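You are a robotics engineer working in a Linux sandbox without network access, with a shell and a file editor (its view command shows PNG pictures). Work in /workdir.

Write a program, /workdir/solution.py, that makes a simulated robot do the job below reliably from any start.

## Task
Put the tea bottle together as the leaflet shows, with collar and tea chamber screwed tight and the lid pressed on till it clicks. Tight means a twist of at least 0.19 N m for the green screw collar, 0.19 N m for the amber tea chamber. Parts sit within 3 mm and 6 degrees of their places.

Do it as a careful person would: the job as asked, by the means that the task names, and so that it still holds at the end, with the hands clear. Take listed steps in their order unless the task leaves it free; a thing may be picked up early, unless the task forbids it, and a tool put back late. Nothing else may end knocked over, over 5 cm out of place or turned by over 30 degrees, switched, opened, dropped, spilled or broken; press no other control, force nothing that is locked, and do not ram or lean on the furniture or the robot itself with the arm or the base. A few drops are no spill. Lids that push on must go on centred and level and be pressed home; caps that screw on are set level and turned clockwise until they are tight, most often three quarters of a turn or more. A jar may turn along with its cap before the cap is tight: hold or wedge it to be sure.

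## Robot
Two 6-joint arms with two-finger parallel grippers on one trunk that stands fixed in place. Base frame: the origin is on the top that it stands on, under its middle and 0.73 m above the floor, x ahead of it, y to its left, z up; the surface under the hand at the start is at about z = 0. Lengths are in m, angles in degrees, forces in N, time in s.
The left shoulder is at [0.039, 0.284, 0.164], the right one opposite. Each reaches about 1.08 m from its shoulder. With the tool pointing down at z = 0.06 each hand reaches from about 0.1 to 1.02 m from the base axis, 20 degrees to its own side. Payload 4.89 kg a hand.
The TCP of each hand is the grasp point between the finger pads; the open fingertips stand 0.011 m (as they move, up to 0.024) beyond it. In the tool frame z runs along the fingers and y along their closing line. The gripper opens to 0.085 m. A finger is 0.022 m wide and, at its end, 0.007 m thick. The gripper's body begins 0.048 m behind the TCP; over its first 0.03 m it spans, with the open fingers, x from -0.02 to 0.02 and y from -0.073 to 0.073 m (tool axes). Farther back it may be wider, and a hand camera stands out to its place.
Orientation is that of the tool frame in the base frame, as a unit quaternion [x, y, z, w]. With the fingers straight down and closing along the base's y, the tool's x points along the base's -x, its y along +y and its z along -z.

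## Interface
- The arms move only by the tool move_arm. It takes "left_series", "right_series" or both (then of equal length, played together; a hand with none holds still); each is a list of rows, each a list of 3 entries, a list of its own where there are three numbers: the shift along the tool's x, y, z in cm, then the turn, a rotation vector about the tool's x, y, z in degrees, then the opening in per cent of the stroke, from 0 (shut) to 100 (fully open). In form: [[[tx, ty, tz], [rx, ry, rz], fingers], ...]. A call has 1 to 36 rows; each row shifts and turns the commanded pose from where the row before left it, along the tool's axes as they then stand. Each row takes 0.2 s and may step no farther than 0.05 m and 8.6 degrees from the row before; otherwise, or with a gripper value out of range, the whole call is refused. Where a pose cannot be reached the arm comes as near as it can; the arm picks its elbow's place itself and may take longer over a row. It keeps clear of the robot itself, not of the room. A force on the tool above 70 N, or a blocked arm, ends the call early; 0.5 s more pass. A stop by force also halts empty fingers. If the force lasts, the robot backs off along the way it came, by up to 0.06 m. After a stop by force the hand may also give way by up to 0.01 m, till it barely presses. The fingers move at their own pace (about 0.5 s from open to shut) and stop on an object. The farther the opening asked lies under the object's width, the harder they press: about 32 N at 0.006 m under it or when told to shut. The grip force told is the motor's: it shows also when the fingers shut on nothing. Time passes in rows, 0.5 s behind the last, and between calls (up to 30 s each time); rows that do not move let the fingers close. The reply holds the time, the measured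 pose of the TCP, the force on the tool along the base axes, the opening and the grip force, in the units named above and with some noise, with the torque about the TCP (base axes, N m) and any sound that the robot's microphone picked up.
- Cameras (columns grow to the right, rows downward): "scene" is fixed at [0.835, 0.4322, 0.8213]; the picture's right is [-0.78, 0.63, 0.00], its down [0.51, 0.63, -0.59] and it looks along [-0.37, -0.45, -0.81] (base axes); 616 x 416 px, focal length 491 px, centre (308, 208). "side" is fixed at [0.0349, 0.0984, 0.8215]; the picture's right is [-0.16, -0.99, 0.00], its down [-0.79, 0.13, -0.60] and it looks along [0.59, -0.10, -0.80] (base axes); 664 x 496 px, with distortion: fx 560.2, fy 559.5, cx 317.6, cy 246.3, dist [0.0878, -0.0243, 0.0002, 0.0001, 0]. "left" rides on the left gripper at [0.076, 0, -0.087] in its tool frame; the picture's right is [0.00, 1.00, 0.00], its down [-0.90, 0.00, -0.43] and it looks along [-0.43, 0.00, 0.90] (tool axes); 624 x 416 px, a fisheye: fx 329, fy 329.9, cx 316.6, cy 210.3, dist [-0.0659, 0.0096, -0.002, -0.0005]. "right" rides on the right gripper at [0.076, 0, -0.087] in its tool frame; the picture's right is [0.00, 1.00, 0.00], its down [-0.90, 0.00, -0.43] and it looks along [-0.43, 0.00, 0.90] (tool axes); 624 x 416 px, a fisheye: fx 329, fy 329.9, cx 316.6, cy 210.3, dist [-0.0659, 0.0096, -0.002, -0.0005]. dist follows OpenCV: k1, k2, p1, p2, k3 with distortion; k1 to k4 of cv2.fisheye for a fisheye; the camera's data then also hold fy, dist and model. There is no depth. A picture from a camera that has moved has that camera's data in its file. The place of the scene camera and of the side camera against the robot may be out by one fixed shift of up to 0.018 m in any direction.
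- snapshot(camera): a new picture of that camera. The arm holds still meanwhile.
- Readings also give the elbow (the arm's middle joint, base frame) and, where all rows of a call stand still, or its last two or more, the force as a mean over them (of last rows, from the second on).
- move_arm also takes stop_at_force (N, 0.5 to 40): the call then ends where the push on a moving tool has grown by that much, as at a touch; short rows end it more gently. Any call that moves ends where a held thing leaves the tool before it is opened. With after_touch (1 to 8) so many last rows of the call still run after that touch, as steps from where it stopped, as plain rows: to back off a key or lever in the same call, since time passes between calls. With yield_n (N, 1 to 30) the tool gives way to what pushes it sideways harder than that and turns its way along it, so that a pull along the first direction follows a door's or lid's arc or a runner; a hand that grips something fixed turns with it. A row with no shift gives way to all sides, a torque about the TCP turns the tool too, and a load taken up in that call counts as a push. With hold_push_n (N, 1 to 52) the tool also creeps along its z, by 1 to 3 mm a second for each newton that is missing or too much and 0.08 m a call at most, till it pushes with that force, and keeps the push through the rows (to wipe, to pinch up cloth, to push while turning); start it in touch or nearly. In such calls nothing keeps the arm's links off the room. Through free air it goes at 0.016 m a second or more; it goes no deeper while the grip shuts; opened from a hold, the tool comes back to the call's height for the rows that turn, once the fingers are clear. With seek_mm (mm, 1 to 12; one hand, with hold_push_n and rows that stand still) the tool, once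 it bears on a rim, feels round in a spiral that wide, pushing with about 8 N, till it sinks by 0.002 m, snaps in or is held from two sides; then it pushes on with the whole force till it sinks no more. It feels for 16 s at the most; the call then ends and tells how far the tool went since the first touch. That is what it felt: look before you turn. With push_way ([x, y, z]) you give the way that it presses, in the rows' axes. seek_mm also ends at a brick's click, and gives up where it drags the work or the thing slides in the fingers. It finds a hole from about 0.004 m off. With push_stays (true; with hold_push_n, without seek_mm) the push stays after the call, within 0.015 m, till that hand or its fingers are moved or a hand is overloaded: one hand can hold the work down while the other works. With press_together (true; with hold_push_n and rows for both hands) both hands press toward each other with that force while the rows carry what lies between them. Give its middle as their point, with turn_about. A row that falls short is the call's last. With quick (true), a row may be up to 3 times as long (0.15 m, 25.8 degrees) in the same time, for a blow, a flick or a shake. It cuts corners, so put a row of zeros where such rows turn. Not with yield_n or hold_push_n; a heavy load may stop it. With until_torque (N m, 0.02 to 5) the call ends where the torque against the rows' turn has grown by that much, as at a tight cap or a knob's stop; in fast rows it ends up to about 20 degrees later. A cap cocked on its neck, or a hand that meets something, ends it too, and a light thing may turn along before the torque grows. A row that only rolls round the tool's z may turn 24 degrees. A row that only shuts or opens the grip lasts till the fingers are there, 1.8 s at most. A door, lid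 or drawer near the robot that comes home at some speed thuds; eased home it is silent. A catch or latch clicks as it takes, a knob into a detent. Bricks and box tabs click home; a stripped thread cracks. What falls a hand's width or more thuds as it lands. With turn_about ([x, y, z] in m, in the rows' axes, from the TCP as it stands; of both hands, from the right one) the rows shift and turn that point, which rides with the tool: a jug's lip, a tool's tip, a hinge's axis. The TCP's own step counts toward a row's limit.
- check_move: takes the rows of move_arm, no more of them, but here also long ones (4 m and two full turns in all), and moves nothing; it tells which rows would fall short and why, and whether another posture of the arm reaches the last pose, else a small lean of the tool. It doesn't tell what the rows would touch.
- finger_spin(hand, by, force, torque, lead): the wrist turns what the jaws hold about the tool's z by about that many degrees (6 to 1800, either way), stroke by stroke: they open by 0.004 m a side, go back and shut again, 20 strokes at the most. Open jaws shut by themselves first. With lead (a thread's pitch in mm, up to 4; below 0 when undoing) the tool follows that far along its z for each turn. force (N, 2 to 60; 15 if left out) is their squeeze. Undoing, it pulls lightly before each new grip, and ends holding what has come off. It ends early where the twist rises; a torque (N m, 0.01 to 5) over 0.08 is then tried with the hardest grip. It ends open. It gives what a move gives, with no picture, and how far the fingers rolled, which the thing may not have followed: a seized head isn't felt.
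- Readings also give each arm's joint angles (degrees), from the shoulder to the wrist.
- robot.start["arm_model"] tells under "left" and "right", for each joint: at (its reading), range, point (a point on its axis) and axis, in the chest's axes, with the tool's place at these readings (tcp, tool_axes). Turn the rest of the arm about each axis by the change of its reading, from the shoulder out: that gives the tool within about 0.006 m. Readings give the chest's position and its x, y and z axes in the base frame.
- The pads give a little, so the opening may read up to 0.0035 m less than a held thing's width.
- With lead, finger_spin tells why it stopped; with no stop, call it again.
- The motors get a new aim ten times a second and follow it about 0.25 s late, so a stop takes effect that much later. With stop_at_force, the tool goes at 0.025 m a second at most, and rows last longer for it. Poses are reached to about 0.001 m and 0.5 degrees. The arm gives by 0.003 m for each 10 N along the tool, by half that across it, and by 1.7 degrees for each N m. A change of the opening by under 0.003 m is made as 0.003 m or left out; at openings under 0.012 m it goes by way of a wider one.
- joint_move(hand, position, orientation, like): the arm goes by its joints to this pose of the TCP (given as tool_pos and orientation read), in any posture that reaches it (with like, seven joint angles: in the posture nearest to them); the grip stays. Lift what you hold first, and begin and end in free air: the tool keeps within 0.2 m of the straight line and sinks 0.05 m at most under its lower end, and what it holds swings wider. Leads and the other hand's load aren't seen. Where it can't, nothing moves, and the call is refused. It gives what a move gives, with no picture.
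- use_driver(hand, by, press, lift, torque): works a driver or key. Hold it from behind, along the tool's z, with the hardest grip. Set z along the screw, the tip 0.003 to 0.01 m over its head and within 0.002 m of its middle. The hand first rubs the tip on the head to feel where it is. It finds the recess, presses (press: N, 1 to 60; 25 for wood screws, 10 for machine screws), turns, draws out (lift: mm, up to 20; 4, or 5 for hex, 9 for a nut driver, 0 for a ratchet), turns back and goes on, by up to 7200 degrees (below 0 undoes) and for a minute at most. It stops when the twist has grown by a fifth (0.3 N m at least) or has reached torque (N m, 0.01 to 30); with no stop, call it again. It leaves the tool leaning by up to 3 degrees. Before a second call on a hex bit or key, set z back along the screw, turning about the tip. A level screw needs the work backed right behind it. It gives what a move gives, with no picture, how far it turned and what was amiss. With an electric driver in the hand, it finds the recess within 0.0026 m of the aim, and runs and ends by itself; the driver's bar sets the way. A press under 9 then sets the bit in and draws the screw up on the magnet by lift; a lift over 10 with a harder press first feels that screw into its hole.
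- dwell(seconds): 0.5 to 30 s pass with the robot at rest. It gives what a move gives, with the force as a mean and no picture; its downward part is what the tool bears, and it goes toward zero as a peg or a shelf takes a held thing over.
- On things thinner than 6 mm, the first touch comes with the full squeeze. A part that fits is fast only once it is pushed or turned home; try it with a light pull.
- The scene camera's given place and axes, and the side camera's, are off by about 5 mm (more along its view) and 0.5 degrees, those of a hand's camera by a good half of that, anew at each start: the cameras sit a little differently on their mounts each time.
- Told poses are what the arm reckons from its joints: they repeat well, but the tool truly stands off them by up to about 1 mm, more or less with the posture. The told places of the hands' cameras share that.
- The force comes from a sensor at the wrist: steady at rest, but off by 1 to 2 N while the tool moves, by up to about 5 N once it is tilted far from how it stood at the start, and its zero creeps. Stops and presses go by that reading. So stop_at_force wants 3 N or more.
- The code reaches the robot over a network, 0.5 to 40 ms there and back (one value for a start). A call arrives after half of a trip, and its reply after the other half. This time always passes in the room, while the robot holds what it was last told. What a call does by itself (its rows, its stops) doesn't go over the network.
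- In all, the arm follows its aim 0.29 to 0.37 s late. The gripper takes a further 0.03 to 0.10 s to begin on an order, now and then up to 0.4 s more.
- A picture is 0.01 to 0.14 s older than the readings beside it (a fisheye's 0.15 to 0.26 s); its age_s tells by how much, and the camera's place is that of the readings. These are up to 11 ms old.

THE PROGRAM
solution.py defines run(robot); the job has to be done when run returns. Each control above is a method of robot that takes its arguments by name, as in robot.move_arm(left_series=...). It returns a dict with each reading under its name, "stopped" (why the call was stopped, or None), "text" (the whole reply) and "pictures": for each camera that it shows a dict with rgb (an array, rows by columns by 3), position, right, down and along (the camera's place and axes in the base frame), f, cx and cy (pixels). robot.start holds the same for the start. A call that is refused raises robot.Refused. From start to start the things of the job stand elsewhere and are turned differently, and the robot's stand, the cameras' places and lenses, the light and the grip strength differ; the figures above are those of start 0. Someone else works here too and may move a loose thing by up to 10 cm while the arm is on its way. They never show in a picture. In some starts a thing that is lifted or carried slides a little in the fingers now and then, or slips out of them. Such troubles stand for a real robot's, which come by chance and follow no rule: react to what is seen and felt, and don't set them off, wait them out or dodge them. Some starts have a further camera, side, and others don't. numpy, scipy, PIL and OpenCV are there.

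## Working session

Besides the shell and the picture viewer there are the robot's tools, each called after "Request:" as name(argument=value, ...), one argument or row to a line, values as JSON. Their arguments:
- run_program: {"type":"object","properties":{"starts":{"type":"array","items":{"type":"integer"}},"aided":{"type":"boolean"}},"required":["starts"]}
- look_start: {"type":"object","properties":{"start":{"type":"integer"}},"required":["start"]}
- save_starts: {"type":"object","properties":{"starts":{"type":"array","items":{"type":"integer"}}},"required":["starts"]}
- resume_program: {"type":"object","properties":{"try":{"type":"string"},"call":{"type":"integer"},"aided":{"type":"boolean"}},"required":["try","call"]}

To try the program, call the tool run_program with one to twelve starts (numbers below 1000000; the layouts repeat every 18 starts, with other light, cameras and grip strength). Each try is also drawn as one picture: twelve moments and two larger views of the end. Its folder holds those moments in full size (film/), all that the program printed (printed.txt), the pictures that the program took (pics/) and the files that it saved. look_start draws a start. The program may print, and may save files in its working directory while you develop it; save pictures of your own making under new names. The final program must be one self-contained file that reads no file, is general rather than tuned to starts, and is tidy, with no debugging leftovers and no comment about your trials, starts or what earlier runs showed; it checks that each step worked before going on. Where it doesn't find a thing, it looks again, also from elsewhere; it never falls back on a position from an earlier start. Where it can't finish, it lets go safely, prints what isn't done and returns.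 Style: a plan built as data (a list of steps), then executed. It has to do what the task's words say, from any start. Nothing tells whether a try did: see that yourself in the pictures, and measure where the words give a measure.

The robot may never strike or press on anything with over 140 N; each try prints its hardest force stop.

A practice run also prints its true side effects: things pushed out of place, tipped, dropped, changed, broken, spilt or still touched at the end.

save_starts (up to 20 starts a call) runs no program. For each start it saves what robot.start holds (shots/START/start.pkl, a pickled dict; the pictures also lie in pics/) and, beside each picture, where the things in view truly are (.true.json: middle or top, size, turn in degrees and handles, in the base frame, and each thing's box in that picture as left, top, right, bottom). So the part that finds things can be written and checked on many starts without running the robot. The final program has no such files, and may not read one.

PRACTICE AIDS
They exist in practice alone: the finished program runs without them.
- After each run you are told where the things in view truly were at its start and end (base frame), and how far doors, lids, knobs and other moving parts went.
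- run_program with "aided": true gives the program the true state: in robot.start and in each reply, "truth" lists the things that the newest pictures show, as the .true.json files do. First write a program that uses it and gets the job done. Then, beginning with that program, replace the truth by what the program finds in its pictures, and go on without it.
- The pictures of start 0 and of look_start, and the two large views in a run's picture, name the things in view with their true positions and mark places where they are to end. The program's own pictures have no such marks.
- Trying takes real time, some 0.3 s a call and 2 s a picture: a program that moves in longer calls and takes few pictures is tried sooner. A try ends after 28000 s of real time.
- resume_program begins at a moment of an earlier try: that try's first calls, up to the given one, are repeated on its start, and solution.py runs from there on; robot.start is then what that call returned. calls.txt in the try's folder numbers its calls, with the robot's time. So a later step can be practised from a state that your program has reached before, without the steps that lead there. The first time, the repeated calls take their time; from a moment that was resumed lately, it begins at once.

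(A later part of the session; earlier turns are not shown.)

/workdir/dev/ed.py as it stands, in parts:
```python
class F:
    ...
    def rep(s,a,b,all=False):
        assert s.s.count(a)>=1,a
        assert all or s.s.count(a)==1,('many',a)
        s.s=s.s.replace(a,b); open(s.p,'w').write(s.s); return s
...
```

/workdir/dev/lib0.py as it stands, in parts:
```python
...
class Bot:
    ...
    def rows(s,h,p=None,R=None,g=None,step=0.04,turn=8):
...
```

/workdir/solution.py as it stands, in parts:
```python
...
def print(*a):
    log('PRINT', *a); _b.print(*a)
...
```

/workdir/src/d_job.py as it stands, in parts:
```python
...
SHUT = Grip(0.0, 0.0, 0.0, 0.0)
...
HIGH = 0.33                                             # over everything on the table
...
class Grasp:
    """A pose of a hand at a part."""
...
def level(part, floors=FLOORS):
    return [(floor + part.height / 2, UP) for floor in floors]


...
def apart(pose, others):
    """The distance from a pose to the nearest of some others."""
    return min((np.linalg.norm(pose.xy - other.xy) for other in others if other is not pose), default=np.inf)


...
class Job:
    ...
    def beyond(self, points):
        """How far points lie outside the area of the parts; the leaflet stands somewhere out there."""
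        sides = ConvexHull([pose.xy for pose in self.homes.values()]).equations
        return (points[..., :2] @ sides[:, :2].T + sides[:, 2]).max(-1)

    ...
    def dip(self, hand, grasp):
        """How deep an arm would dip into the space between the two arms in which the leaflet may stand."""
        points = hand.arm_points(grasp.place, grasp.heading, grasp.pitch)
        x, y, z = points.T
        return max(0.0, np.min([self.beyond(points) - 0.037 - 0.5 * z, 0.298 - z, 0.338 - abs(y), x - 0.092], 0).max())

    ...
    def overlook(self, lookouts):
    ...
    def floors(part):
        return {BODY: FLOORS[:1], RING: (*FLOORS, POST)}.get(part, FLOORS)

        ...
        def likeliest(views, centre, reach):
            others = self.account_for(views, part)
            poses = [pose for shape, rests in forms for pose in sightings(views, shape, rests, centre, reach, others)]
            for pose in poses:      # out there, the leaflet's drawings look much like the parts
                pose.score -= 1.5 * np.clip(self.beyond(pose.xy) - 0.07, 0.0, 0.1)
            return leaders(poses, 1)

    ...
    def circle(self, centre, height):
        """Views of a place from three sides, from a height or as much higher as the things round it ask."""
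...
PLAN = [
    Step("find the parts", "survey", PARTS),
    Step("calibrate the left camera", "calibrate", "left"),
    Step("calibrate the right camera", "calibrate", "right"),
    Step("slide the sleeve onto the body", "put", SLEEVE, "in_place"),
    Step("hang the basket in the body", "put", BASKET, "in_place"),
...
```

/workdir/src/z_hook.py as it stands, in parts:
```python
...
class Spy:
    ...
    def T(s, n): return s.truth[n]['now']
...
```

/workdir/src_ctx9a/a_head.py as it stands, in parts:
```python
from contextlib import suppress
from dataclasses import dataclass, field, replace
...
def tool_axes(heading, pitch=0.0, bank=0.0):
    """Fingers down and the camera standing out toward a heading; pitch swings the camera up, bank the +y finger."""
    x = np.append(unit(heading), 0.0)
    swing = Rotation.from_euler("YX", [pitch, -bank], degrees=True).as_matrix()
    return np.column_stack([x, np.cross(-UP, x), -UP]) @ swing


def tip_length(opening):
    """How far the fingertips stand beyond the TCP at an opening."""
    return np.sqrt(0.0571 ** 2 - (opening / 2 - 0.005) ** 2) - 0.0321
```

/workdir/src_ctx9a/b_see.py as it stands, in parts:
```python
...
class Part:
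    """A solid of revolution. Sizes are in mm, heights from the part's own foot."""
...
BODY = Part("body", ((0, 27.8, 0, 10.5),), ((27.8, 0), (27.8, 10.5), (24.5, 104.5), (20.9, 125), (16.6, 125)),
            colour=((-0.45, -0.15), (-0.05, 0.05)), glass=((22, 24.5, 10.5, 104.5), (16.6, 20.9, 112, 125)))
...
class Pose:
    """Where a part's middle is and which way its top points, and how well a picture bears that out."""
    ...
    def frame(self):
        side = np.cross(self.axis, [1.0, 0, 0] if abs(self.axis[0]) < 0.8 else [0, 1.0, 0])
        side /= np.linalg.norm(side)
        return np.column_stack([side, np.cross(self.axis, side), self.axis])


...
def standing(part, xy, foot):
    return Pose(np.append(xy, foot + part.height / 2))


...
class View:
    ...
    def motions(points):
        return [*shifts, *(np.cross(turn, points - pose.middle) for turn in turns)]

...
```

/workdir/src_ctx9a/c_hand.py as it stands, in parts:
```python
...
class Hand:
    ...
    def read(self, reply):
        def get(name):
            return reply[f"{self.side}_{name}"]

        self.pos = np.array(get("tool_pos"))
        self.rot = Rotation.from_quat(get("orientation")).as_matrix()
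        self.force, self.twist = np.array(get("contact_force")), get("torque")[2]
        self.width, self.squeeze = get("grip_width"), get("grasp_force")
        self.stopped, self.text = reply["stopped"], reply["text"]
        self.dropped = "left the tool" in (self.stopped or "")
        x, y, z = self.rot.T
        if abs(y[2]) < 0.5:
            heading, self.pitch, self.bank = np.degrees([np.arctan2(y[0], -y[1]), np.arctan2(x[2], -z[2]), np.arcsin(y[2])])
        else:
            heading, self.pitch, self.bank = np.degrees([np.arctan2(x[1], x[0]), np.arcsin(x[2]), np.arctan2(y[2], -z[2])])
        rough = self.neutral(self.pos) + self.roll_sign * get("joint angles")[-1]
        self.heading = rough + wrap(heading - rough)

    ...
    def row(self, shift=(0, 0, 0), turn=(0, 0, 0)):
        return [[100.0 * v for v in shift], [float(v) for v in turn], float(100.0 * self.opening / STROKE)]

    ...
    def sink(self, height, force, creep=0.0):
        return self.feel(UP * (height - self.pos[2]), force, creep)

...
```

```bash
cd /workdir && cp -r src src_ctx10a && sh fin.sh && awk 'length>120{print FILENAME":"FNR": "length": "$0}' src/a_head.py src/b_see.py src/c_hand.py src/d_job.py; python3 - <<'E'
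import ast,re,collections
s=open('/workdir/solution.py').read(); t=ast.parse(s)
names=collections.Counter(re.findall(r'[A-Za-z_][A-Za-z_0-9]*',s))
for n in ast.walk(t):
    if isinstance(n,(ast.FunctionDef,ast.ClassDef)) and names[n.name]<2: print('unused def',n.name)
    if isinstance(n,ast.Name) and isinstance(n.ctx,ast.Store) and names[n.id]<2: print('unused name',n.id,n.lineno)
loads={n.attr for n in ast.walk(t) if isinstance(n,ast.Attribute) and isinstance(n.ctx,ast.Load)}
for n in ast.walk(t):
    if isinstance(n,ast.Attribute) and isinstance(n.ctx,ast.Store) and n.attr not in loads: print('attr never read',n.attr,n.lineno)
for f in ast.walk(t):
    if isinstance(f,ast.FunctionDef):
        used={n.id for n in ast.walk(f) if isinstance(n,ast.Name) and isinstance(n.ctx,ast.Load)}
        for n in ast.walk(f):
            if isinstance(n,ast.Name) and isinstance(n.ctx,ast.Store) and n.id not in used and n.id!='_': print('local unused',f.name,n.id)
        for a in f.args.args:
            if a.arg not in used and a.arg!='self': print('arg unused',f.name,a.arg)
E
python3 -m pyflakes solution.py 2>&1 | head
```

```text
1629 solution.py
src/b_see.py:35: 131: BASKET = Part("basket", ((0, 13, 0, 4), (15, 16.8, 6, 51.5), (15, 19.4, 51.5, 52), (19.4, 20.4, 51.8, 52), (15.4, 16.6, 52, 63.2)),
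src/b_see.py:41: 129: DISC = Part("disc", ((0, 17.5, 1.5, 2), (17.5, 18.7, 1.8, 2), (0, 5.4, 2, 26.5), (0, 5.8, 26.5, 29.8)), ((18.7, 2), (5.8, 29.4)),
src/b_see.py:253: 122:         slopes = [((self.project(points + 1e-4 * motion) - pixels) * normals).sum(1) / 1e-4 for motion in motions(points)]
src/b_see.py:298: 121:     """The poses with the best edge support in all views on a grid round a centre; rests are (height of middle, axis)."""
src/c_hand.py:48: 124:             heading, self.pitch, self.bank = np.degrees([np.arctan2(y[0], -y[1]), np.arctan2(x[2], -z[2]), np.arcsin(y[2])])
src/c_hand.py:50: 123:             heading, self.pitch, self.bank = np.degrees([np.arctan2(x[1], x[0]), np.arcsin(x[2]), np.arctan2(y[2], -z[2])])
src/c_hand.py:92: 121:             rows.append(self.row(rot.T @ (place - pos), Rotation.from_matrix(rot.T @ following).as_rotvec(degrees=True)))
src/c_hand.py:99: 124:         end = np.array([*place, self.heading if heading is None else heading, self.pitch if pitch is None else pitch, bank])
src/d_job.py:26: 122: TURNING = {                                             # how a toppled part is taken: tips is where the pads' middle goes
src/d_job.py:91: 124:     """(pitch, cost) of the ways to let go of a part that the hand holds upright at some pitch, so that it comes to rest."""
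src/d_job.py:227: 125:         gaps += [clearance(thing, pose, points) for thing, pose in things if np.linalg.norm(pose.xy - grasp.place[:2]) < 0.3]
src/d_job.py:262: 124:                 part, pose = max(seen, key=lambda find: find[1].score - np.clip(apart(find[1], found.values()), 0.09, 0.21))
src/d_job.py:311: 121:             for hint in likeliest(self.overlook(lookouts) if lookouts else self.circle(centre, 0.25), centre, reach)[:3]:
src/d_job.py:346: 122:             place = np.append(xy, max(height, near * (self.bottle.height + 0.05), min(HIGH, 0.1 + 2.5 * self.beyond(xy))))
src/d_job.py:369: 125:         places = [pose.middle + sight * (height - pose.middle[2]) / sight[2] for height, _ in level(part, self.floors(part))]
src/d_job.py:371: 127:         free = best(match(views, part, Pose(place, pose.axis), ANYWAY, pose.frame().T[:2]) for place in [pose.middle, *places])
src/d_job.py:424: 122:         poses = {part: Pose(pose.middle.copy()) for part, pose in self.poses.items()} | {BODY: standing(BODY, place, 0.0)}
src/d_job.py:622: 124:             way = Grasp(SHUT, tips - tool_axes(heading, pitch)[:, 2] * tip_length(0.0), heading, pitch, stroke=0.07 * ahead)
src/d_job.py:750: 148:             blocked = hand.sink((self.bottle.height if spread else part.seat / 1000) + tips + 0.001, 3.0) and hand.pos[2] - offset[2] > rest + 0.005
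src/d_job.py:773: 121:         """Look for a part on the bottle with its foot near a height; gives how far it is aside, over that and tilted."""
src/d_job.py:876: 125:         """Run a part down its thread, then tighten it with the bottle pressed onto the table so that it can't turn along."""
src/d_job.py:901: 123:         """Push the ring down the basket's neck with the fingertips, from two sides; if it hangs askew, gather it first."""
attr never read force 455
attr never read twist 455
python3.13: No module named pyflakes
```

```bash
cd /workdir/dev && python3 - <<'E'
from ed import F
a=F('a_head.py')
a.rep("from contextlib import suppress",'''"""Puts the tea bottle together.

All parts are round, so each is found by fitting its outline to the pictures of the hands' cameras. PLAN, at the end,
lists the steps; each is checked by sight, feel or sound, and is tried again if it didn't work.
Lengths are in m, angles in degrees, forces in N, unless told otherwise.
"""
from contextlib import suppress''')
b=F('b_see.py')
b.rep('''BASKET = Part("basket", ((0, 13, 0, 4), (15, 16.8, 6, 51.5), (15, 19.4, 51.5, 52), (19.4, 20.4, 51.8, 52), (15.4, 16.6, 52, 63.2)),
''','''BASKET = Part("basket", ((0, 13, 0, 4), (15, 16.8, 6, 51.5), (15, 19.4, 51.5, 52), (19.4, 20.4, 51.8, 52),
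                         (15.4, 16.6, 52, 63.2)),
''')
b.rep('''(0, 5.8, 26.5, 29.8)), ((18.7, 2), (5.8, 29.4)),
            141, ''','''(0, 5.8, 26.5, 29.8)),
            ((18.7, 2), (5.8, 29.4)), 141, ''')
b.rep('''.sum(1) / 1e-4 for motion in motions(points)]''','''.sum(1) / 1e-4
                  for motion in motions(points)]''')
b.rep('''"""The poses with the best edge support in all views on a grid round a centre; rests are (height of middle, axis)."""''','''"""The poses on a grid round a centre that the views' edges support best; rests are (height of middle, axis)."""''')
c=F('c_hand.py')
c.rep('''        self.force, self.twist = np.array(get("contact_force")), get("torque")[2]
''','')
c.rep('''            heading, self.pitch, self.bank = np.degrees([np.arctan2(y[0], -y[1]), np.arctan2(x[2], -z[2]), np.arcsin(y[2])])
        else:
            heading, self.pitch, self.bank = np.degrees([np.arctan2(x[1], x[0]), np.arcsin(x[2]), np.arctan2(y[2], -z[2])])
''','''            angles = np.arctan2(y[0], -y[1]), np.arctan2(x[2], -z[2]), np.arcsin(y[2])
        else:
            angles = np.arctan2(x[1], x[0]), np.arcsin(x[2]), np.arctan2(y[2], -z[2])
        heading, self.pitch, self.bank = np.degrees(angles)
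''')
c.rep('''            rows.append(self.row(rot.T @ (place - pos), Rotation.from_matrix(rot.T @ following).as_rotvec(degrees=True)))
''','''            turn = Rotation.from_matrix(rot.T @ following).as_rotvec(degrees=True)
            rows.append(self.row(rot.T @ (place - pos), turn))
''')
c.rep('''        end = np.array([*place, self.heading if heading is None else heading, self.pitch if pitch is None else pitch, bank])
''','''        end = np.array([*place, self.heading if heading is None else heading,
                        self.pitch if pitch is None else pitch, bank])
''')
d=F('d_job.py')
d.rep("# how a toppled part is taken: tips is where the pads' middle goes","# for a toppled part: tips is where the pads' middle goes")
d.rep('''"""(pitch, cost) of the ways to let go of a part that the hand holds upright at some pitch, so that it comes to rest."""''','''"""(pitch, cost) of the ways to set down a part that the hand holds upright at some pitch."""''')
d.rep('''for thing, pose in things if np.linalg.norm(pose.xy - grasp.place[:2]) < 0.3]''','''for thing, pose in things
                 if np.linalg.norm(pose.xy - grasp.place[:2]) < 0.3]''')
d.rep('''                part, pose = max(seen, key=lambda find: find[1].score - np.clip(apart(find[1], found.values()), 0.09, 0.21))
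''','''                merits = [pose.score - np.clip(apart(pose, found.values()), 0.09, 0.21) for _, pose in seen]
                part, pose = seen[np.argmax(merits)]
''')
d.rep('''            for hint in likeliest(self.overlook(lookouts) if lookouts else self.circle(centre, 0.25), centre, reach)[:3]:
''','''            overview = self.overlook(lookouts) if lookouts else self.circle(centre, 0.25)
            for hint in likeliest(overview, centre, reach)[:3]:
''')
d.rep('''            place = np.append(xy, max(height, near * (self.bottle.height + 0.05), min(HIGH, 0.1 + 2.5 * self.beyond(xy))))
''','''            over_bottle, over_leaflet = near * (self.bottle.height + 0.05), min(HIGH, 0.1 + 2.5 * self.beyond(xy))
            place = np.append(xy, max(height, over_bottle, over_leaflet))
''')
d.rep('''/ sight[2] for height, _ in level(part, self.floors(part))]''','''/ sight[2]
                  for height, _ in level(part, self.floors(part))]''')
d.rep('''pose.frame().T[:2]) for place in [pose.middle, *places])''','''pose.frame().T[:2])
                    for place in [pose.middle, *places])''')
d.rep('''        poses = {part: Pose(pose.middle.copy()) for part, pose in self.poses.items()} | {BODY: standing(BODY, place, 0.0)}
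''','''        poses = {part: Pose(pose.middle.copy()) for part, pose in self.poses.items()}
        poses[BODY] = standing(BODY, place, 0.0)
''')
d.rep('''            way = Grasp(SHUT, tips - tool_axes(heading, pitch)[:, 2] * tip_length(0.0), heading, pitch, stroke=0.07 * ahead)
''','''            place = tips - tool_axes(heading, pitch)[:, 2] * tip_length(0.0)
            way = Grasp(SHUT, place, heading, pitch, stroke=0.07 * ahead)
''')
d.rep('''            blocked = hand.sink((self.bottle.height if spread else part.seat / 1000) + tips + 0.001, 3.0) and hand.pos[2] - offset[2] > rest + 0.005
''','''            touched = hand.sink((self.bottle.height if spread else part.seat / 1000) + tips + 0.001, 3.0)
            blocked = touched and hand.pos[2] - offset[2] > rest + 0.005
''')
d.rep('''"""Look for a part on the bottle with its foot near a height; gives how far it is aside, over that and tilted."""''','''"""Look for a part on the bottle, its foot near a height; gives how far it is aside, over that and tilted."""''')
d.rep('''"""Run a part down its thread, then tighten it with the bottle pressed onto the table so that it can't turn along."""''','''"""Run a part down its thread, then tighten it with the bottle pressed onto the table so that it stays."""''')
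d.rep('''"""Push the ring down the basket's neck with the fingertips, from two sides; if it hangs askew, gather it first."""''','''"""Push the ring down the basket's neck with the fingertips, from two sides; one askew is gathered first."""''')
d.rep("self.beyond(points) - 0.037 - 0.5 * z, 0.298 - z, 0.338 - abs(y), x - 0.092]","self.beyond(points) - 0.04 - 0.5 * z, 0.3 - z, 0.34 - abs(y), x - 0.09]")
E
cd /workdir; sh fin.sh; awk 'length>120{print FNR": "length": "$0}' solution.py; grep -n "\.force\|\.twist" src/z_hook.py src/x9.py src/x12.py src/x13.py; cat dev/fin.py
```

```text
1648 solution.py
import sys,glob,pickle,re,numpy as np
for d in sorted(glob.glob('/workdir/runs/'+sys.argv[1])):
    L=open(d+'/log.txt').read()
    S=pickle.load(open(d+'/shots.pkl','rb')); t=S[-1]['truth']
    tq=[m for m in re.findall(r'ut=0.36\|.*? T(\S+) .*',L)]
    ok=['torque' in m for m in re.findall(r'ut=0.36\|.*',L)]
    print(d.split('/')[-1],{n[:3]:t[n]['tilt'] for n in t if n in('disc','ring','basket','lid','collar','chamber','sleeve') and t[n]['tilt']},'T',tq,ok,'knob',re.findall(r'> knob_offset\s+(\S+ true \S+)',L),'snap',L.count('snap"')+L.count('heard: snap'),re.findall(r'cpu \d+',L), L.count('====='))
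```

Request:
run_program(
  starts=[2000,2001,2002,2003,2004,2005,2006,2007,2008,2009,2010,2011],
)

```text
start 2000: the program ran to its end; ended at 698 s after 504 calls; force stops 0; side effects: none; picture: runs/048_start2000/film.png
truly, at the start (base frame, m): tea bottle body middle [0.501, -0.013, 0.063], turned 121.0 degrees; teal grip sleeve middle [0.465, -0.235, 0.034], turned 97.0 degrees; steel strainer basket middle [0.456, -0.159, 0.038], turned 97.0 degrees; orange seal ring middle [0.555, -0.146, 0.021], turned 97.0 degrees; steel sieve disc middle [0.564, 0.234, 0.022], turned 98.0 degrees; green screw collar middle [0.575, 0.159, 0.028], turned 98.0 degrees; amber tea chamber middle [0.476, 0.146, 0.037], turned 98.0 degrees; tea bottle lid middle [0.465, 0.221, 0.015], turned 98.0 degrees; cream tea bottle tray middle [0.52, 0.19, 0.007], turned 98.0 degrees; grey tea bottle tray middle [0.51, -0.19, 0.012], turned 97.0 degrees; tea bottle leaflet middle [0.24, -0.068, 0.133], turned 76.0 degrees
truly, at the end (base frame, m): tea bottle body middle [0.504, -0.016, 0.063], turned 94.0 degrees; teal grip sleeve middle [0.504, -0.016, 0.038], turned 48.0 degrees; steel strainer basket middle [0.504, -0.016, 0.107], turned 85.0 degrees; orange seal ring middle [0.504, -0.016, 0.129], turned 41.0 degrees; steel sieve disc middle [0.504, -0.016, 0.156], turned 57.0 degrees; green screw collar middle [0.504, -0.016, 0.134], turned 51.0 degrees; amber tea chamber middle [0.504, -0.016, 0.171], turned 75.0 degrees; tea bottle lid middle [0.504, -0.016, 0.201], turned 126.0 degrees; cream tea bottle tray middle [0.52, 0.19, 0.007], turned 98.0 degrees; grey tea bottle tray middle [0.51, -0.19, 0.012], turned 97.0 degrees; tea bottle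 leaflet middle [0.24, -0.068, 0.133], turned 76.0 degrees; yellow t-shirt middle [0.317, -0.535, 0.011], its own corners (two of the hem, then the upper outer ends) [[0.207, -0.563, 0.013], [0.208, -0.487, 0.008], [0.287, -0.469, 0.009], [0.288, -0.598, 0.011]], the middle of its top edge [0.205, -0.54, 0.009], 28% lying open
the bottle is put together

start 2001: the program ran to its end; ended at 677 s after 495 calls; force stops 0; side effects: none; picture: runs/048_start2001/film.png
truly, at the start (base frame, m): tea bottle body middle [0.186, 0.005, 0.063], turned -65.0 degrees; teal grip sleeve middle [0.264, 0.227, 0.034], turned -100.0 degrees; steel strainer basket middle [0.251, 0.152, 0.038], turned -100.0 degrees; orange seal ring middle [0.153, 0.169, 0.021], turned -100.0 degrees; steel sieve disc middle [0.124, -0.231, 0.022], turned -89.0 degrees; green screw collar middle [0.122, -0.155, 0.028], turned -89.0 degrees; amber tea chamber middle [0.222, -0.153, 0.037], turned -89.0 degrees; tea bottle lid middle [0.224, -0.229, 0.015], turned -89.0 degrees; tea bottle leaflet middle [0.526, 0.037, 0.133], turned -101.0 degrees
truly, at the end (base frame, m): tea bottle body middle [0.181, 0.005, 0.063], turned -76.0 degrees; teal grip sleeve middle [0.181, 0.005, 0.038], turned -148.0 degrees; steel strainer basket middle [0.181, 0.004, 0.106], turned -138.0 degrees; orange seal ring middle [0.182, 0.004, 0.129], turned -59.0 degrees; steel sieve disc middle [0.181, 0.005, 0.156], turned -117.0 degrees; green screw collar middle [0.181, 0.005, 0.134], turned -129.0 degrees; amber tea chamber middle [0.181, 0.005, 0.171], turned -69.0 degrees; tea bottle lid middle [0.181, 0.005, 0.201], turned -122.0 degrees; tea bottle leaflet middle [0.526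, 0.037, 0.133], turned -101.0 degrees; yellow t-shirt middle [0.383, 0.535, 0.011], its own corners (two of the hem, then the upper outer ends) [[0.493, 0.563, 0.013], [0.492, 0.487, 0.008], [0.413, 0.469, 0.009], [0.413, 0.598, 0.011]], the middle of its top edge [0.495, 0.54, 0.009], 28% lying open; grey tea bottle tray middle [0.208, 0.198, 0.012], turned -100.0 degrees
the bottle is put together

start 2002: the program ran to its end; ended at 835 s after 593 calls; force stops 0; side effects: none; picture: runs/048_start2002/film.png
truly, at the start (base frame, m): tea bottle body middle [0.44, -0.064, 0.063], turned 115.0 degrees; teal grip sleeve middle [0.423, -0.289, 0.034], turned 91.0 degrees; steel strainer basket middle [0.421, -0.213, 0.038], turned 91.0 degrees; orange seal ring middle [0.521, -0.211, 0.021], turned 91.0 degrees; steel sieve disc middle [0.495, 0.188, 0.022], turned 94.0 degrees; green screw collar middle [0.5, 0.112, 0.028], turned 94.0 degrees; amber tea chamber middle [0.4, 0.106, 0.037], turned 94.0 degrees; tea bottle lid middle [0.395, 0.182, 0.015], turned 94.0 degrees; grey tea bottle tray middle [0.472, -0.25, 0.012], turned 91.0 degrees; cream tea bottle tray middle [0.448, 0.147, 0.007], turned 94.0 degrees; tea bottle leaflet middle [0.176, -0.099, 0.133], turned 96.0 degrees
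truly, at the end (base frame, m): tea bottle body middle [0.442, -0.065, 0.063], turned 107.0 degrees; teal grip sleeve middle [0.442, -0.064, 0.038], turned 64.0 degrees; steel strainer basket middle [0.442, -0.065, 0.107], turned 97.0 degrees; orange seal ring middle [0.443, -0.065, 0.129], turned 36.0 degrees; steel sieve disc middle [0.442, -0.065, 0.156], turned -90.0 degrees; green screw collar middle [0.442, -0.065, 0.134], turned 60.0 degrees; amber tea chamber middle [0.442, -0.065, 0.171], turned 80.0 degrees; tea bottle lid middle [0.442, -0.065, 0.201], turned 145.0 degrees; grey tea bottle tray middle [0.472, -0.25, 0.012], turned 91.0 degrees; cream tea bottle tray middle [0.448, 0.147, 0.007], turned 94.0 degrees; tea bottle leaflet middle [0.176, -0.099, 0.133], turned 96.0 degrees
the bottle is put together

start 2003: the program ran to its end; ended at 785 s after 553 calls; force stops 0; side effects: none; picture: runs/048_start2003/film.png
truly, at the start (base frame, m): tea bottle body middle [0.485, -0.036, 0.063], turned 84.0 degrees; teal grip sleeve middle [0.456, -0.275, 0.034], turned 81.0 degrees; steel strainer basket middle [0.468, -0.2, 0.038], turned 81.0 degrees; orange seal ring middle [0.567, -0.216, 0.021], turned 81.0 degrees; steel sieve disc middle [0.556, 0.187, 0.022], turned 103.0 degrees; green screw collar middle [0.573, 0.113, 0.028], turned 103.0 degrees; amber tea chamber middle [0.475, 0.091, 0.037], turned 103.0 degrees; tea bottle lid middle [0.459, 0.165, 0.015], turned 103.0 degrees; grey tea bottle tray middle [0.511, -0.245, 0.012], turned 81.0 degrees; cream tea bottle tray middle [0.516, 0.139, 0.007], turned 103.0 degrees; tea bottle leaflet middle [0.244, -0.148, 0.133], turned 100.0 degrees
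truly, at the end (base frame, m): tea bottle body middle [0.493, -0.037, 0.063], turned 60.0 degrees; teal grip sleeve middle [0.494, -0.037, 0.038], turned 81.0 degrees; steel strainer basket middle [0.494, -0.037, 0.106], turned 76.0 degrees; orange seal ring middle [0.494, -0.038, 0.129], turned 9.0 degrees; steel sieve disc middle [0.493, -0.037, 0.156], turned 118.0 degrees; green screw collar middle [0.493, -0.037, 0.134], turned 42.0 degrees; amber tea chamber middle [0.493, -0.037, 0.171], turned 94.0 degrees; tea bottle lid middle [0.493, -0.037, 0.201], turned 113.0 degrees; grey tea bottle tray middle [0.511, -0.245, 0.012], turned 81.0 degrees; tea bottle leaflet middle [0.244, -0.148, 0.133], turned 100.0 degrees; cream tea bottle tray middle [0.516, 0.139, 0.007], turned 103.0 degrees
lay the disc in the collar: a part slipped out of the fingers
the bottle is put together

start 2004: the program ran to its end; ended at 708 s after 495 calls; force stops 0; side effects: none; picture: runs/048_start2004/film.png
truly, at the start (base frame, m): tea bottle body middle [0.47, -0.03, 0.063], turned 107.0 degrees; teal grip sleeve middle [0.457, -0.216, 0.034], turned 78.0 degrees; steel strainer basket middle [0.473, -0.142, 0.038], turned 78.0 degrees; orange seal ring middle [0.571, -0.163, 0.021], turned 78.0 degrees; steel sieve disc middle [0.58, 0.238, 0.022], turned 90.0 degrees; green screw collar middle [0.58, 0.162, 0.028], turned 90.0 degrees; amber tea chamber middle [0.48, 0.162, 0.037], turned 90.0 degrees; tea bottle lid middle [0.48, 0.238, 0.015], turned 90.0 degrees; grey tea bottle tray middle [0.514, -0.189, 0.012], turned 78.0 degrees; cream tea bottle tray middle [0.53, 0.2, 0.007], turned 90.0 degrees
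truly, at the end (base frame, m): tea bottle body middle [0.475, -0.032, 0.063], turned 87.0 degrees; teal grip sleeve middle [0.474, -0.032, 0.038], turned 61.0 degrees; steel strainer basket middle [0.475, -0.032, 0.107], turned 60.0 degrees; orange seal ring middle [0.475, -0.032, 0.129], turned 47.0 degrees; steel sieve disc middle [0.475, -0.032, 0.156], turned 40.0 degrees; green screw collar middle [0.475, -0.032, 0.134], turned 50.0 degrees; amber tea chamber middle [0.475, -0.032, 0.171], turned 58.0 degrees; tea bottle lid middle [0.475, -0.032, 0.201], turned 115.0 degrees; cream tea bottle tray middle [0.53, 0.2, 0.007], turned 90.0 degrees; grey tea bottle tray middle [0.514, -0.189, 0.012], turned 78.0 degrees; tea bottle leaflet middle [0.227, 0.1, 0.133], turned 74.0 degrees; yellow t-shirt middle [0.317, -0.535, 0.011], its own corners (two of the hem, then the upper outer ends) [[0.207, -0.563, 0.013], [0.208, -0.487, 0.008], [0.287, -0.469, 0.009], [0.288, -0.598, 0.011]], the middle of its top edge [0.205, -0.54, 0.009], 28% lying open
the bottle is put together

start 2005: the program ran to its end; ended at 846 s after 622 calls; force stops 0; side effects: none; picture: runs/048_start2005/film.png
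truly, at the start (base frame, m): tea bottle body middle [0.184, 0.04, 0.063], turned -54.0 degrees; teal grip sleeve middle [0.238, 0.235, 0.034], turned -94.0 degrees; steel strainer basket middle [0.233, 0.159, 0.038], turned -94.0 degrees; orange seal ring middle [0.133, 0.166, 0.021], turned -94.0 degrees; steel sieve disc middle [0.143, -0.234, 0.022], turned -91.0 degrees; green screw collar middle [0.145, -0.158, 0.028], turned -91.0 degrees; amber tea chamber middle [0.245, -0.16, 0.037], turned -91.0 degrees; tea bottle lid middle [0.243, -0.236, 0.015], turned -91.0 degrees; tea bottle leaflet middle [0.478, -0.06, 0.133], turned -105.0 degrees
truly, at the end (base frame, m): tea bottle body middle [0.189, 0.042, 0.063], turned -67.0 degrees; teal grip sleeve middle [0.188, 0.042, 0.038], turned -153.0 degrees; steel strainer basket middle [0.188, 0.042, 0.106], turned -131.0 degrees; orange seal ring middle [0.188, 0.041, 0.129], turned -142.0 degrees; steel sieve disc middle [0.189, 0.042, 0.156], turned -105.0 degrees; green screw collar middle [0.189, 0.042, 0.134], turned -136.0 degrees; amber tea chamber middle [0.189, 0.042, 0.171], turned -76.0 degrees; tea bottle lid middle [0.189, 0.042, 0.201], turned -93.0 degrees; tea bottle leaflet middle [0.478, -0.06, 0.133], turned -105.0 degrees; yellow t-shirt middle [0.383, 0.535, 0.011], its own corners (two of the hem, then the upper outer ends) [[0.493, 0.563, 0.013], [0.492, 0.487, 0.008], [0.413, 0.469, 0.009], [0.413, 0.598, 0.011]], the middle of its top edge [0.495, 0.54, 0.009], 28% lying open
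lay the ring on the basket: the ring doesn't come off its post
the bottle is put together

start 2006: the program ran to its end; ended at 787 s after 571 calls; force stops 0; side effects: none; picture: runs/048_start2006/film.png
truly, at the start (base frame, m): tea bottle body middle [0.2, -0.014, 0.063], turned -128.0 degrees; teal grip sleeve middle [0.226, 0.235, 0.034], turned -92.0 degrees; steel strainer basket middle [0.223, 0.159, 0.038], turned -92.0 degrees; orange seal ring middle [0.124, 0.163, 0.021], turned -92.0 degrees; steel sieve disc middle [0.14, -0.227, 0.022], turned -92.0 degrees; green screw collar middle [0.143, -0.151, 0.028], turned -92.0 degrees; amber tea chamber middle [0.242, -0.155, 0.037], turned -92.0 degrees; tea bottle lid middle [0.24, -0.231, 0.015], turned -92.0 degrees; tea bottle leaflet middle [0.484, 0.014, 0.133], turned -71.0 degrees
truly, at the end (base frame, m): tea bottle body middle [0.198, -0.012, 0.063], turned -138.0 degrees; teal grip sleeve middle [0.197, -0.013, 0.038], turned -138.0 degrees; steel strainer basket middle [0.198, -0.012, 0.107], turned 134.0 degrees; orange seal ring middle [0.198, -0.012, 0.129], turned -170.0 degrees; steel sieve disc middle [0.198, -0.012, 0.156], turned -116.0 degrees; green screw collar middle [0.198, -0.012, 0.134], turned -131.0 degrees; amber tea chamber middle [0.198, -0.012, 0.171], turned -64.0 degrees; tea bottle lid middle [0.198, -0.012, 0.201], turned -129.0 degrees; tea bottle leaflet middle [0.484, 0.014, 0.133], turned -71.0 degrees; yellow t-shirt middle [0.383, 0.535, 0.011], its own corners (two of the hem, then the upper outer ends) [[0.493, 0.563, 0.013], [0.492, 0.487, 0.008], [0.413, 0.469, 0.009], [0.413, 0.598, 0.011]], the middle of its top edge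 [0.495, 0.54, 0.009], 28% lying open
push the ring down: a part slipped out of the fingers
the bottle is put together

start 2007: the program ran to its end; ended at 680 s after 477 calls; force stops 0; side effects: none; picture: runs/048_start2007/film.png
truly, at the start (base frame, m): tea bottle body middle [0.203, -0.028, 0.063], turned -96.0 degrees; teal grip sleeve middle [0.234, 0.233, 0.034], turned -85.0 degrees; steel strainer basket middle [0.24, 0.158, 0.038], turned -85.0 degrees; orange seal ring middle [0.14, 0.15, 0.021], turned -85.0 degrees; steel sieve disc middle [0.125, -0.228, 0.022], turned -89.0 degrees; green screw collar middle [0.123, -0.152, 0.028], turned -89.0 degrees; amber tea chamber middle [0.223, -0.149, 0.037], turned -89.0 degrees; tea bottle lid middle [0.224, -0.225, 0.015], turned -89.0 degrees; tea bottle leaflet middle [0.491, -0.093, 0.133], turned -72.0 degrees
truly, at the end (base frame, m): tea bottle body middle [0.206, -0.015, 0.063], turned -169.0 degrees; teal grip sleeve middle [0.206, -0.016, 0.038], turned 141.0 degrees; steel strainer basket middle [0.205, -0.015, 0.106], turned 176.0 degrees; orange seal ring middle [0.205, -0.016, 0.129], turned -125.0 degrees; steel sieve disc middle [0.206, -0.015, 0.156], turned -122.0 degrees; green screw collar middle [0.206, -0.015, 0.134], turned 158.0 degrees; amber tea chamber middle [0.206, -0.015, 0.171], turned -93.0 degrees; tea bottle lid middle [0.206, -0.015, 0.201], turned -126.0 degrees; tea bottle leaflet middle [0.491, -0.093, 0.133], turned -72.0 degrees; yellow t-shirt middle [0.383, 0.535, 0.011], its own corners (two of the hem, then the upper outer ends) [[0.493, 0.563, 0.013], [0.492, 0.487, 0.008], [0.413, 0.469, 0.009], [0.412, 0.598, 0.011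]], the middle of its top edge [0.495, 0.54, 0.009], 28% lying open
the bottle is put together

start 2008: the program ran to its end; ended at 767 s after 553 calls; force stops 0; side effects: none; picture: runs/048_start2008/film.png
truly, at the start (base frame, m): tea bottle body middle [0.484, -0.052, 0.063], turned 90.0 degrees; teal grip sleeve middle [0.43, -0.288, 0.034], turned 90.0 degrees; steel strainer basket middle [0.43, -0.212, 0.038], turned 90.0 degrees; orange seal ring middle [0.53, -0.212, 0.021], turned 90.0 degrees; steel sieve disc middle [0.509, 0.173, 0.022], turned 87.0 degrees; green screw collar middle [0.505, 0.097, 0.028], turned 87.0 degrees; amber tea chamber middle [0.405, 0.102, 0.037], turned 87.0 degrees; tea bottle lid middle [0.409, 0.178, 0.015], turned 87.0 degrees; grey tea bottle tray middle [0.48, -0.25, 0.012], turned 90.0 degrees; cream tea bottle tray middle [0.457, 0.137, 0.007], turned 87.0 degrees; tea bottle leaflet middle [0.183, -0.038, 0.133], turned 90.0 degrees
truly, at the end (base frame, m): tea bottle body middle [0.486, -0.054, 0.063], turned 75.0 degrees; teal grip sleeve middle [0.486, -0.054, 0.038], turned 67.0 degrees; steel strainer basket middle [0.486, -0.054, 0.107], turned 86.0 degrees; orange seal ring middle [0.487, -0.054, 0.129], turned 56.0 degrees; steel sieve disc middle [0.486, -0.054, 0.156], turned 108.0 degrees; green screw collar middle [0.486, -0.054, 0.134], turned 14.0 degrees; amber tea chamber middle [0.486, -0.054, 0.171], turned 85.0 degrees; tea bottle lid middle [0.486, -0.054, 0.201], turned 141.0 degrees; grey tea bottle tray middle [0.48, -0.25, 0.012], turned 90.0 degrees; cream tea bottle tray middle [0.457, 0.137, 0.007], turned 87.0 degrees
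the bottle is put together

start 2009: the program ran to its end; ended at 704 s after 524 calls; force stops 0; side effects: none; picture: runs/048_start2009/film.png
truly, at the start (base frame, m): tea bottle body middle [0.212, -0.038, 0.063], turned -61.0 degrees; teal grip sleeve middle [0.226, 0.237, 0.034], turned -93.0 degrees; steel strainer basket middle [0.223, 0.161, 0.038], turned -93.0 degrees; orange seal ring middle [0.123, 0.166, 0.021], turned -93.0 degrees; steel sieve disc middle [0.133, -0.22, 0.022], turned -95.0 degrees; green screw collar middle [0.14, -0.144, 0.028], turned -95.0 degrees; amber tea chamber middle [0.239, -0.153, 0.037], turned -95.0 degrees; tea bottle lid middle [0.233, -0.229, 0.015], turned -95.0 degrees; tea bottle leaflet middle [0.509, -0.043, 0.133], turned -74.0 degrees
truly, at the end (base frame, m): tea bottle body middle [0.216, -0.027, 0.063], turned -98.0 degrees; teal grip sleeve middle [0.217, -0.027, 0.038], turned 149.0 degrees; steel strainer basket middle [0.215, -0.027, 0.106], turned -156.0 degrees; orange seal ring middle [0.215, -0.027, 0.129], turned -96.0 degrees; steel sieve disc middle [0.216, -0.027, 0.156], turned -118.0 degrees; green screw collar middle [0.216, -0.027, 0.134], turned -166.0 degrees; amber tea chamber middle [0.216, -0.027, 0.171], turned -105.0 degrees; tea bottle lid middle [0.216, -0.027, 0.201], turned -165.0 degrees; tea bottle leaflet middle [0.509, -0.043, 0.133], turned -74.0 degrees; yellow t-shirt middle [0.383, 0.535, 0.011], its own corners (two of the hem, then the upper outer ends) [[0.493, 0.563, 0.013], [0.492, 0.487, 0.008], [0.413, 0.469, 0.009], [0.412, 0.598, 0.011]], the middle of its top edge [0.495, 0.54, 0.009], 28% lying open
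the bottle is put together

start 2010: the program ran to its end; ended at 751 s after 522 calls; force stops 0; side effects: none; picture: runs/048_start2010/film.png
truly, at the start (base frame, m): tea bottle body middle [0.469, -0.066, 0.063], turned 68.0 degrees; teal grip sleeve middle [0.405, -0.278, 0.034], turned 85.0 degrees; steel strainer basket middle [0.411, -0.202, 0.038], turned 85.0 degrees; orange seal ring middle [0.511, -0.21, 0.021], turned 85.0 degrees; steel sieve disc middle [0.53, 0.188, 0.022], turned 90.0 degrees; green screw collar middle [0.53, 0.112, 0.028], turned 90.0 degrees; amber tea chamber middle [0.43, 0.112, 0.037], turned 90.0 degrees; tea bottle lid middle [0.43, 0.188, 0.015], turned 90.0 degrees; cream tea bottle tray middle [0.48, 0.15, 0.007], turned 90.0 degrees; grey tea bottle tray middle [0.458, -0.244, 0.012], turned 85.0 degrees; tea bottle leaflet middle [0.194, 0.035, 0.133], turned 95.0 degrees
truly, at the end (base frame, m): tea bottle body middle [0.467, -0.067, 0.063], turned 56.0 degrees; teal grip sleeve middle [0.467, -0.067, 0.038], turned 56.0 degrees; steel strainer basket middle [0.466, -0.067, 0.107], turned 88.0 degrees; orange seal ring middle [0.467, -0.067, 0.129], turned 11.0 degrees; steel sieve disc middle [0.467, -0.067, 0.156], turned 2.0 degrees; green screw collar middle [0.467, -0.067, 0.134], turned 50.0 degrees; amber tea chamber middle [0.467, -0.067, 0.171], turned 80.0 degrees; tea bottle lid middle [0.467, -0.067, 0.201], turned 68.0 degrees; grey tea bottle tray middle [0.458, -0.244, 0.012], turned 85.0 degrees; cream tea bottle tray middle [0.48, 0.15, 0.007], turned 90.0 degrees
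the bottle is put together

start 2011: the program ran to its end; ended at 793 s after 572 calls; force stops 0; side effects: none; picture: runs/048_start2011/film.png
truly, at the start (base frame, m): tea bottle body middle [0.513, 0.026, 0.063], turned 56.0 degrees; teal grip sleeve middle [0.48, -0.238, 0.034], turned 90.0 degrees; steel strainer basket middle [0.48, -0.162, 0.038], turned 90.0 degrees; orange seal ring middle [0.58, -0.162, 0.021], turned 90.0 degrees; steel sieve disc middle [0.57, 0.223, 0.022], turned 85.0 degrees; green screw collar middle [0.563, 0.147, 0.028], turned 85.0 degrees; amber tea chamber middle [0.463, 0.157, 0.037], turned 85.0 degrees; tea bottle lid middle [0.47, 0.233, 0.015], turned 85.0 degrees; grey tea bottle tray middle [0.53, -0.2, 0.012], turned 90.0 degrees; cream tea bottle tray middle [0.516, 0.19, 0.007], turned 85.0 degrees; tea bottle leaflet middle [0.181, -0.028, 0.133], turned 84.0 degrees
truly, at the end (base frame, m): tea bottle body middle [0.514, 0.027, 0.063], turned 35.0 degrees; teal grip sleeve middle [0.514, 0.027, 0.038], turned 59.0 degrees; steel strainer basket middle [0.514, 0.027, 0.107], turned 89.0 degrees; orange seal ring middle [0.514, 0.026, 0.129], turned 15.0 degrees; steel sieve disc middle [0.514, 0.027, 0.156], turned -24.0 degrees; green screw collar middle [0.514, 0.027, 0.134], turned 52.0 degrees; amber tea chamber middle [0.514, 0.027, 0.171], turned 56.0 degrees; tea bottle lid middle [0.514, 0.027, 0.201], turned 116.0 degrees; cream tea bottle tray middle [0.516, 0.19, 0.007], turned 85.0 degrees; grey tea bottle tray middle [0.53, -0.2, 0.012], turned 90.0 degrees; yellow t-shirt middle [0.317, -0.535, 0.011], its own corners (two of the hem, then the upper outer ends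) [[0.207, -0.563, 0.013], [0.208, -0.487, 0.008], [0.287, -0.469, 0.009], [0.288, -0.598, 0.011]], the middle of its top edge [0.205, -0.54, 0.009], 28% lying open
lay the disc in the collar: a part slipped out of the fingers
the bottle is put together
```

```bash
cd /workdir && cp solution.py good_048.py && cp -r src src_ctx10b && cmp solution.py runs/048_start2003/solution.py; for s in 2003 2005 2006 2011; do cat runs/048_start$s/printed.txt; done; ls runs/048_start2003 runs/048_start2003/film; head -5 runs/048_start2003/calls.txt
```

```text
lay the disc in the collar: a part slipped out of the fingers
the bottle is put together
lay the ring on the basket: the ring doesn't come off its post
the bottle is put together
push the ring down: a part slipped out of the fingers
the bottle is put together
lay the disc in the collar: a part slipped out of the fingers
the bottle is put together
runs/048_start2003:
calls.txt
film
film.png
pics
printed.txt
solution.py

runs/048_start2003/film:
00_0s.png
01_36s.png
02_83s.png
03_106s.png
04_151s.png
05_186s.png
06_259s.png
07_326s.png
08_449s.png
09_563s.png
10_733s.png
11_785s.png
1 1.5 s move_arm
2 2.3 s move_arm
3 3.2 s move_arm
4 4.8 s move_arm
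5 8.4 s move_arm
```

View /workdir/runs/048_start2003/film.png

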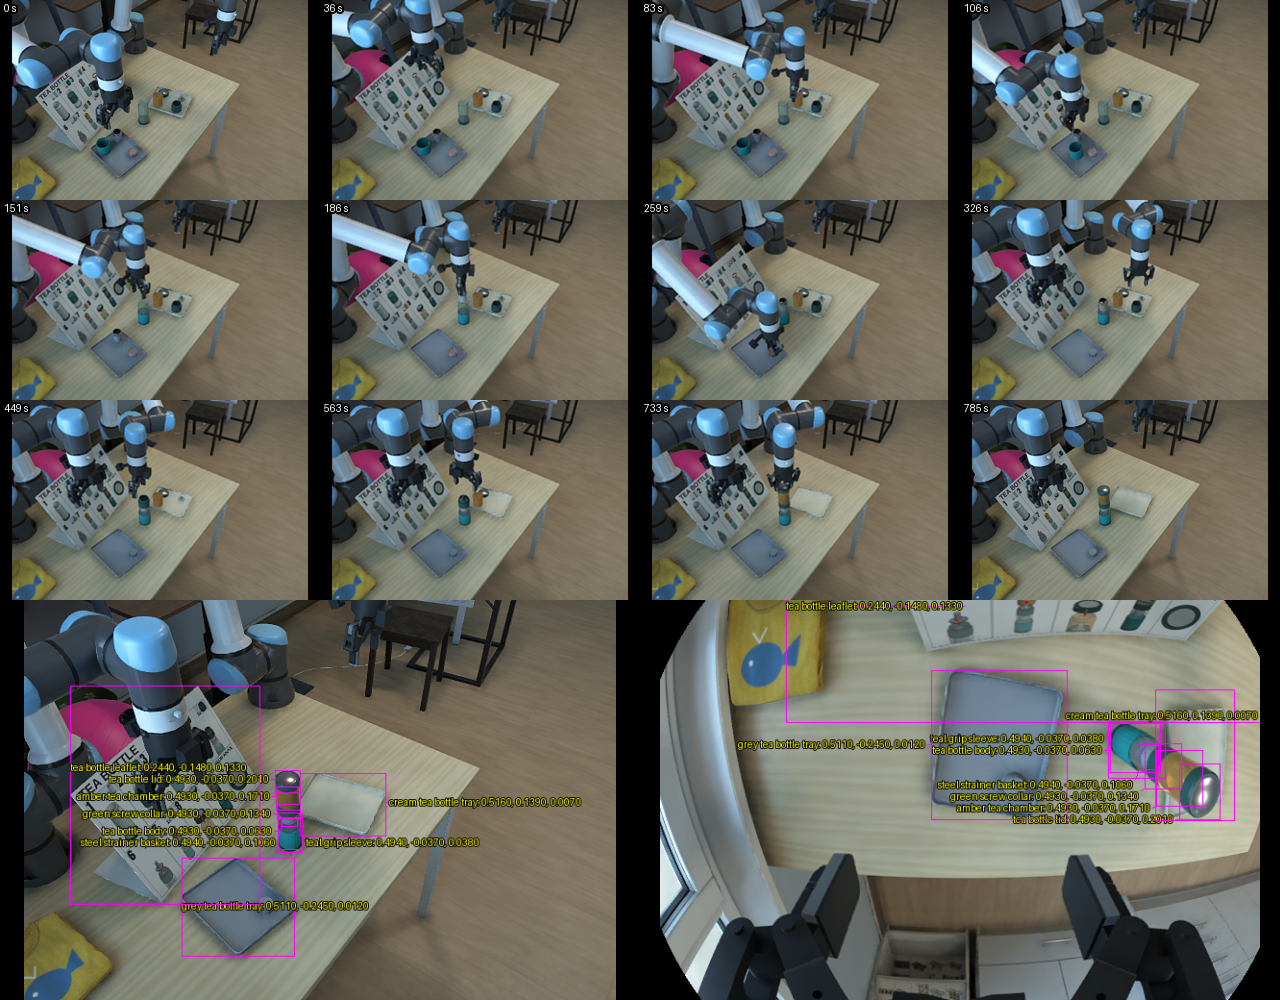

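```bash
cd /workdir && ./b.sh a_head.py b_see.py c_hand.py d_job.py && echo built
```

```text
built
```

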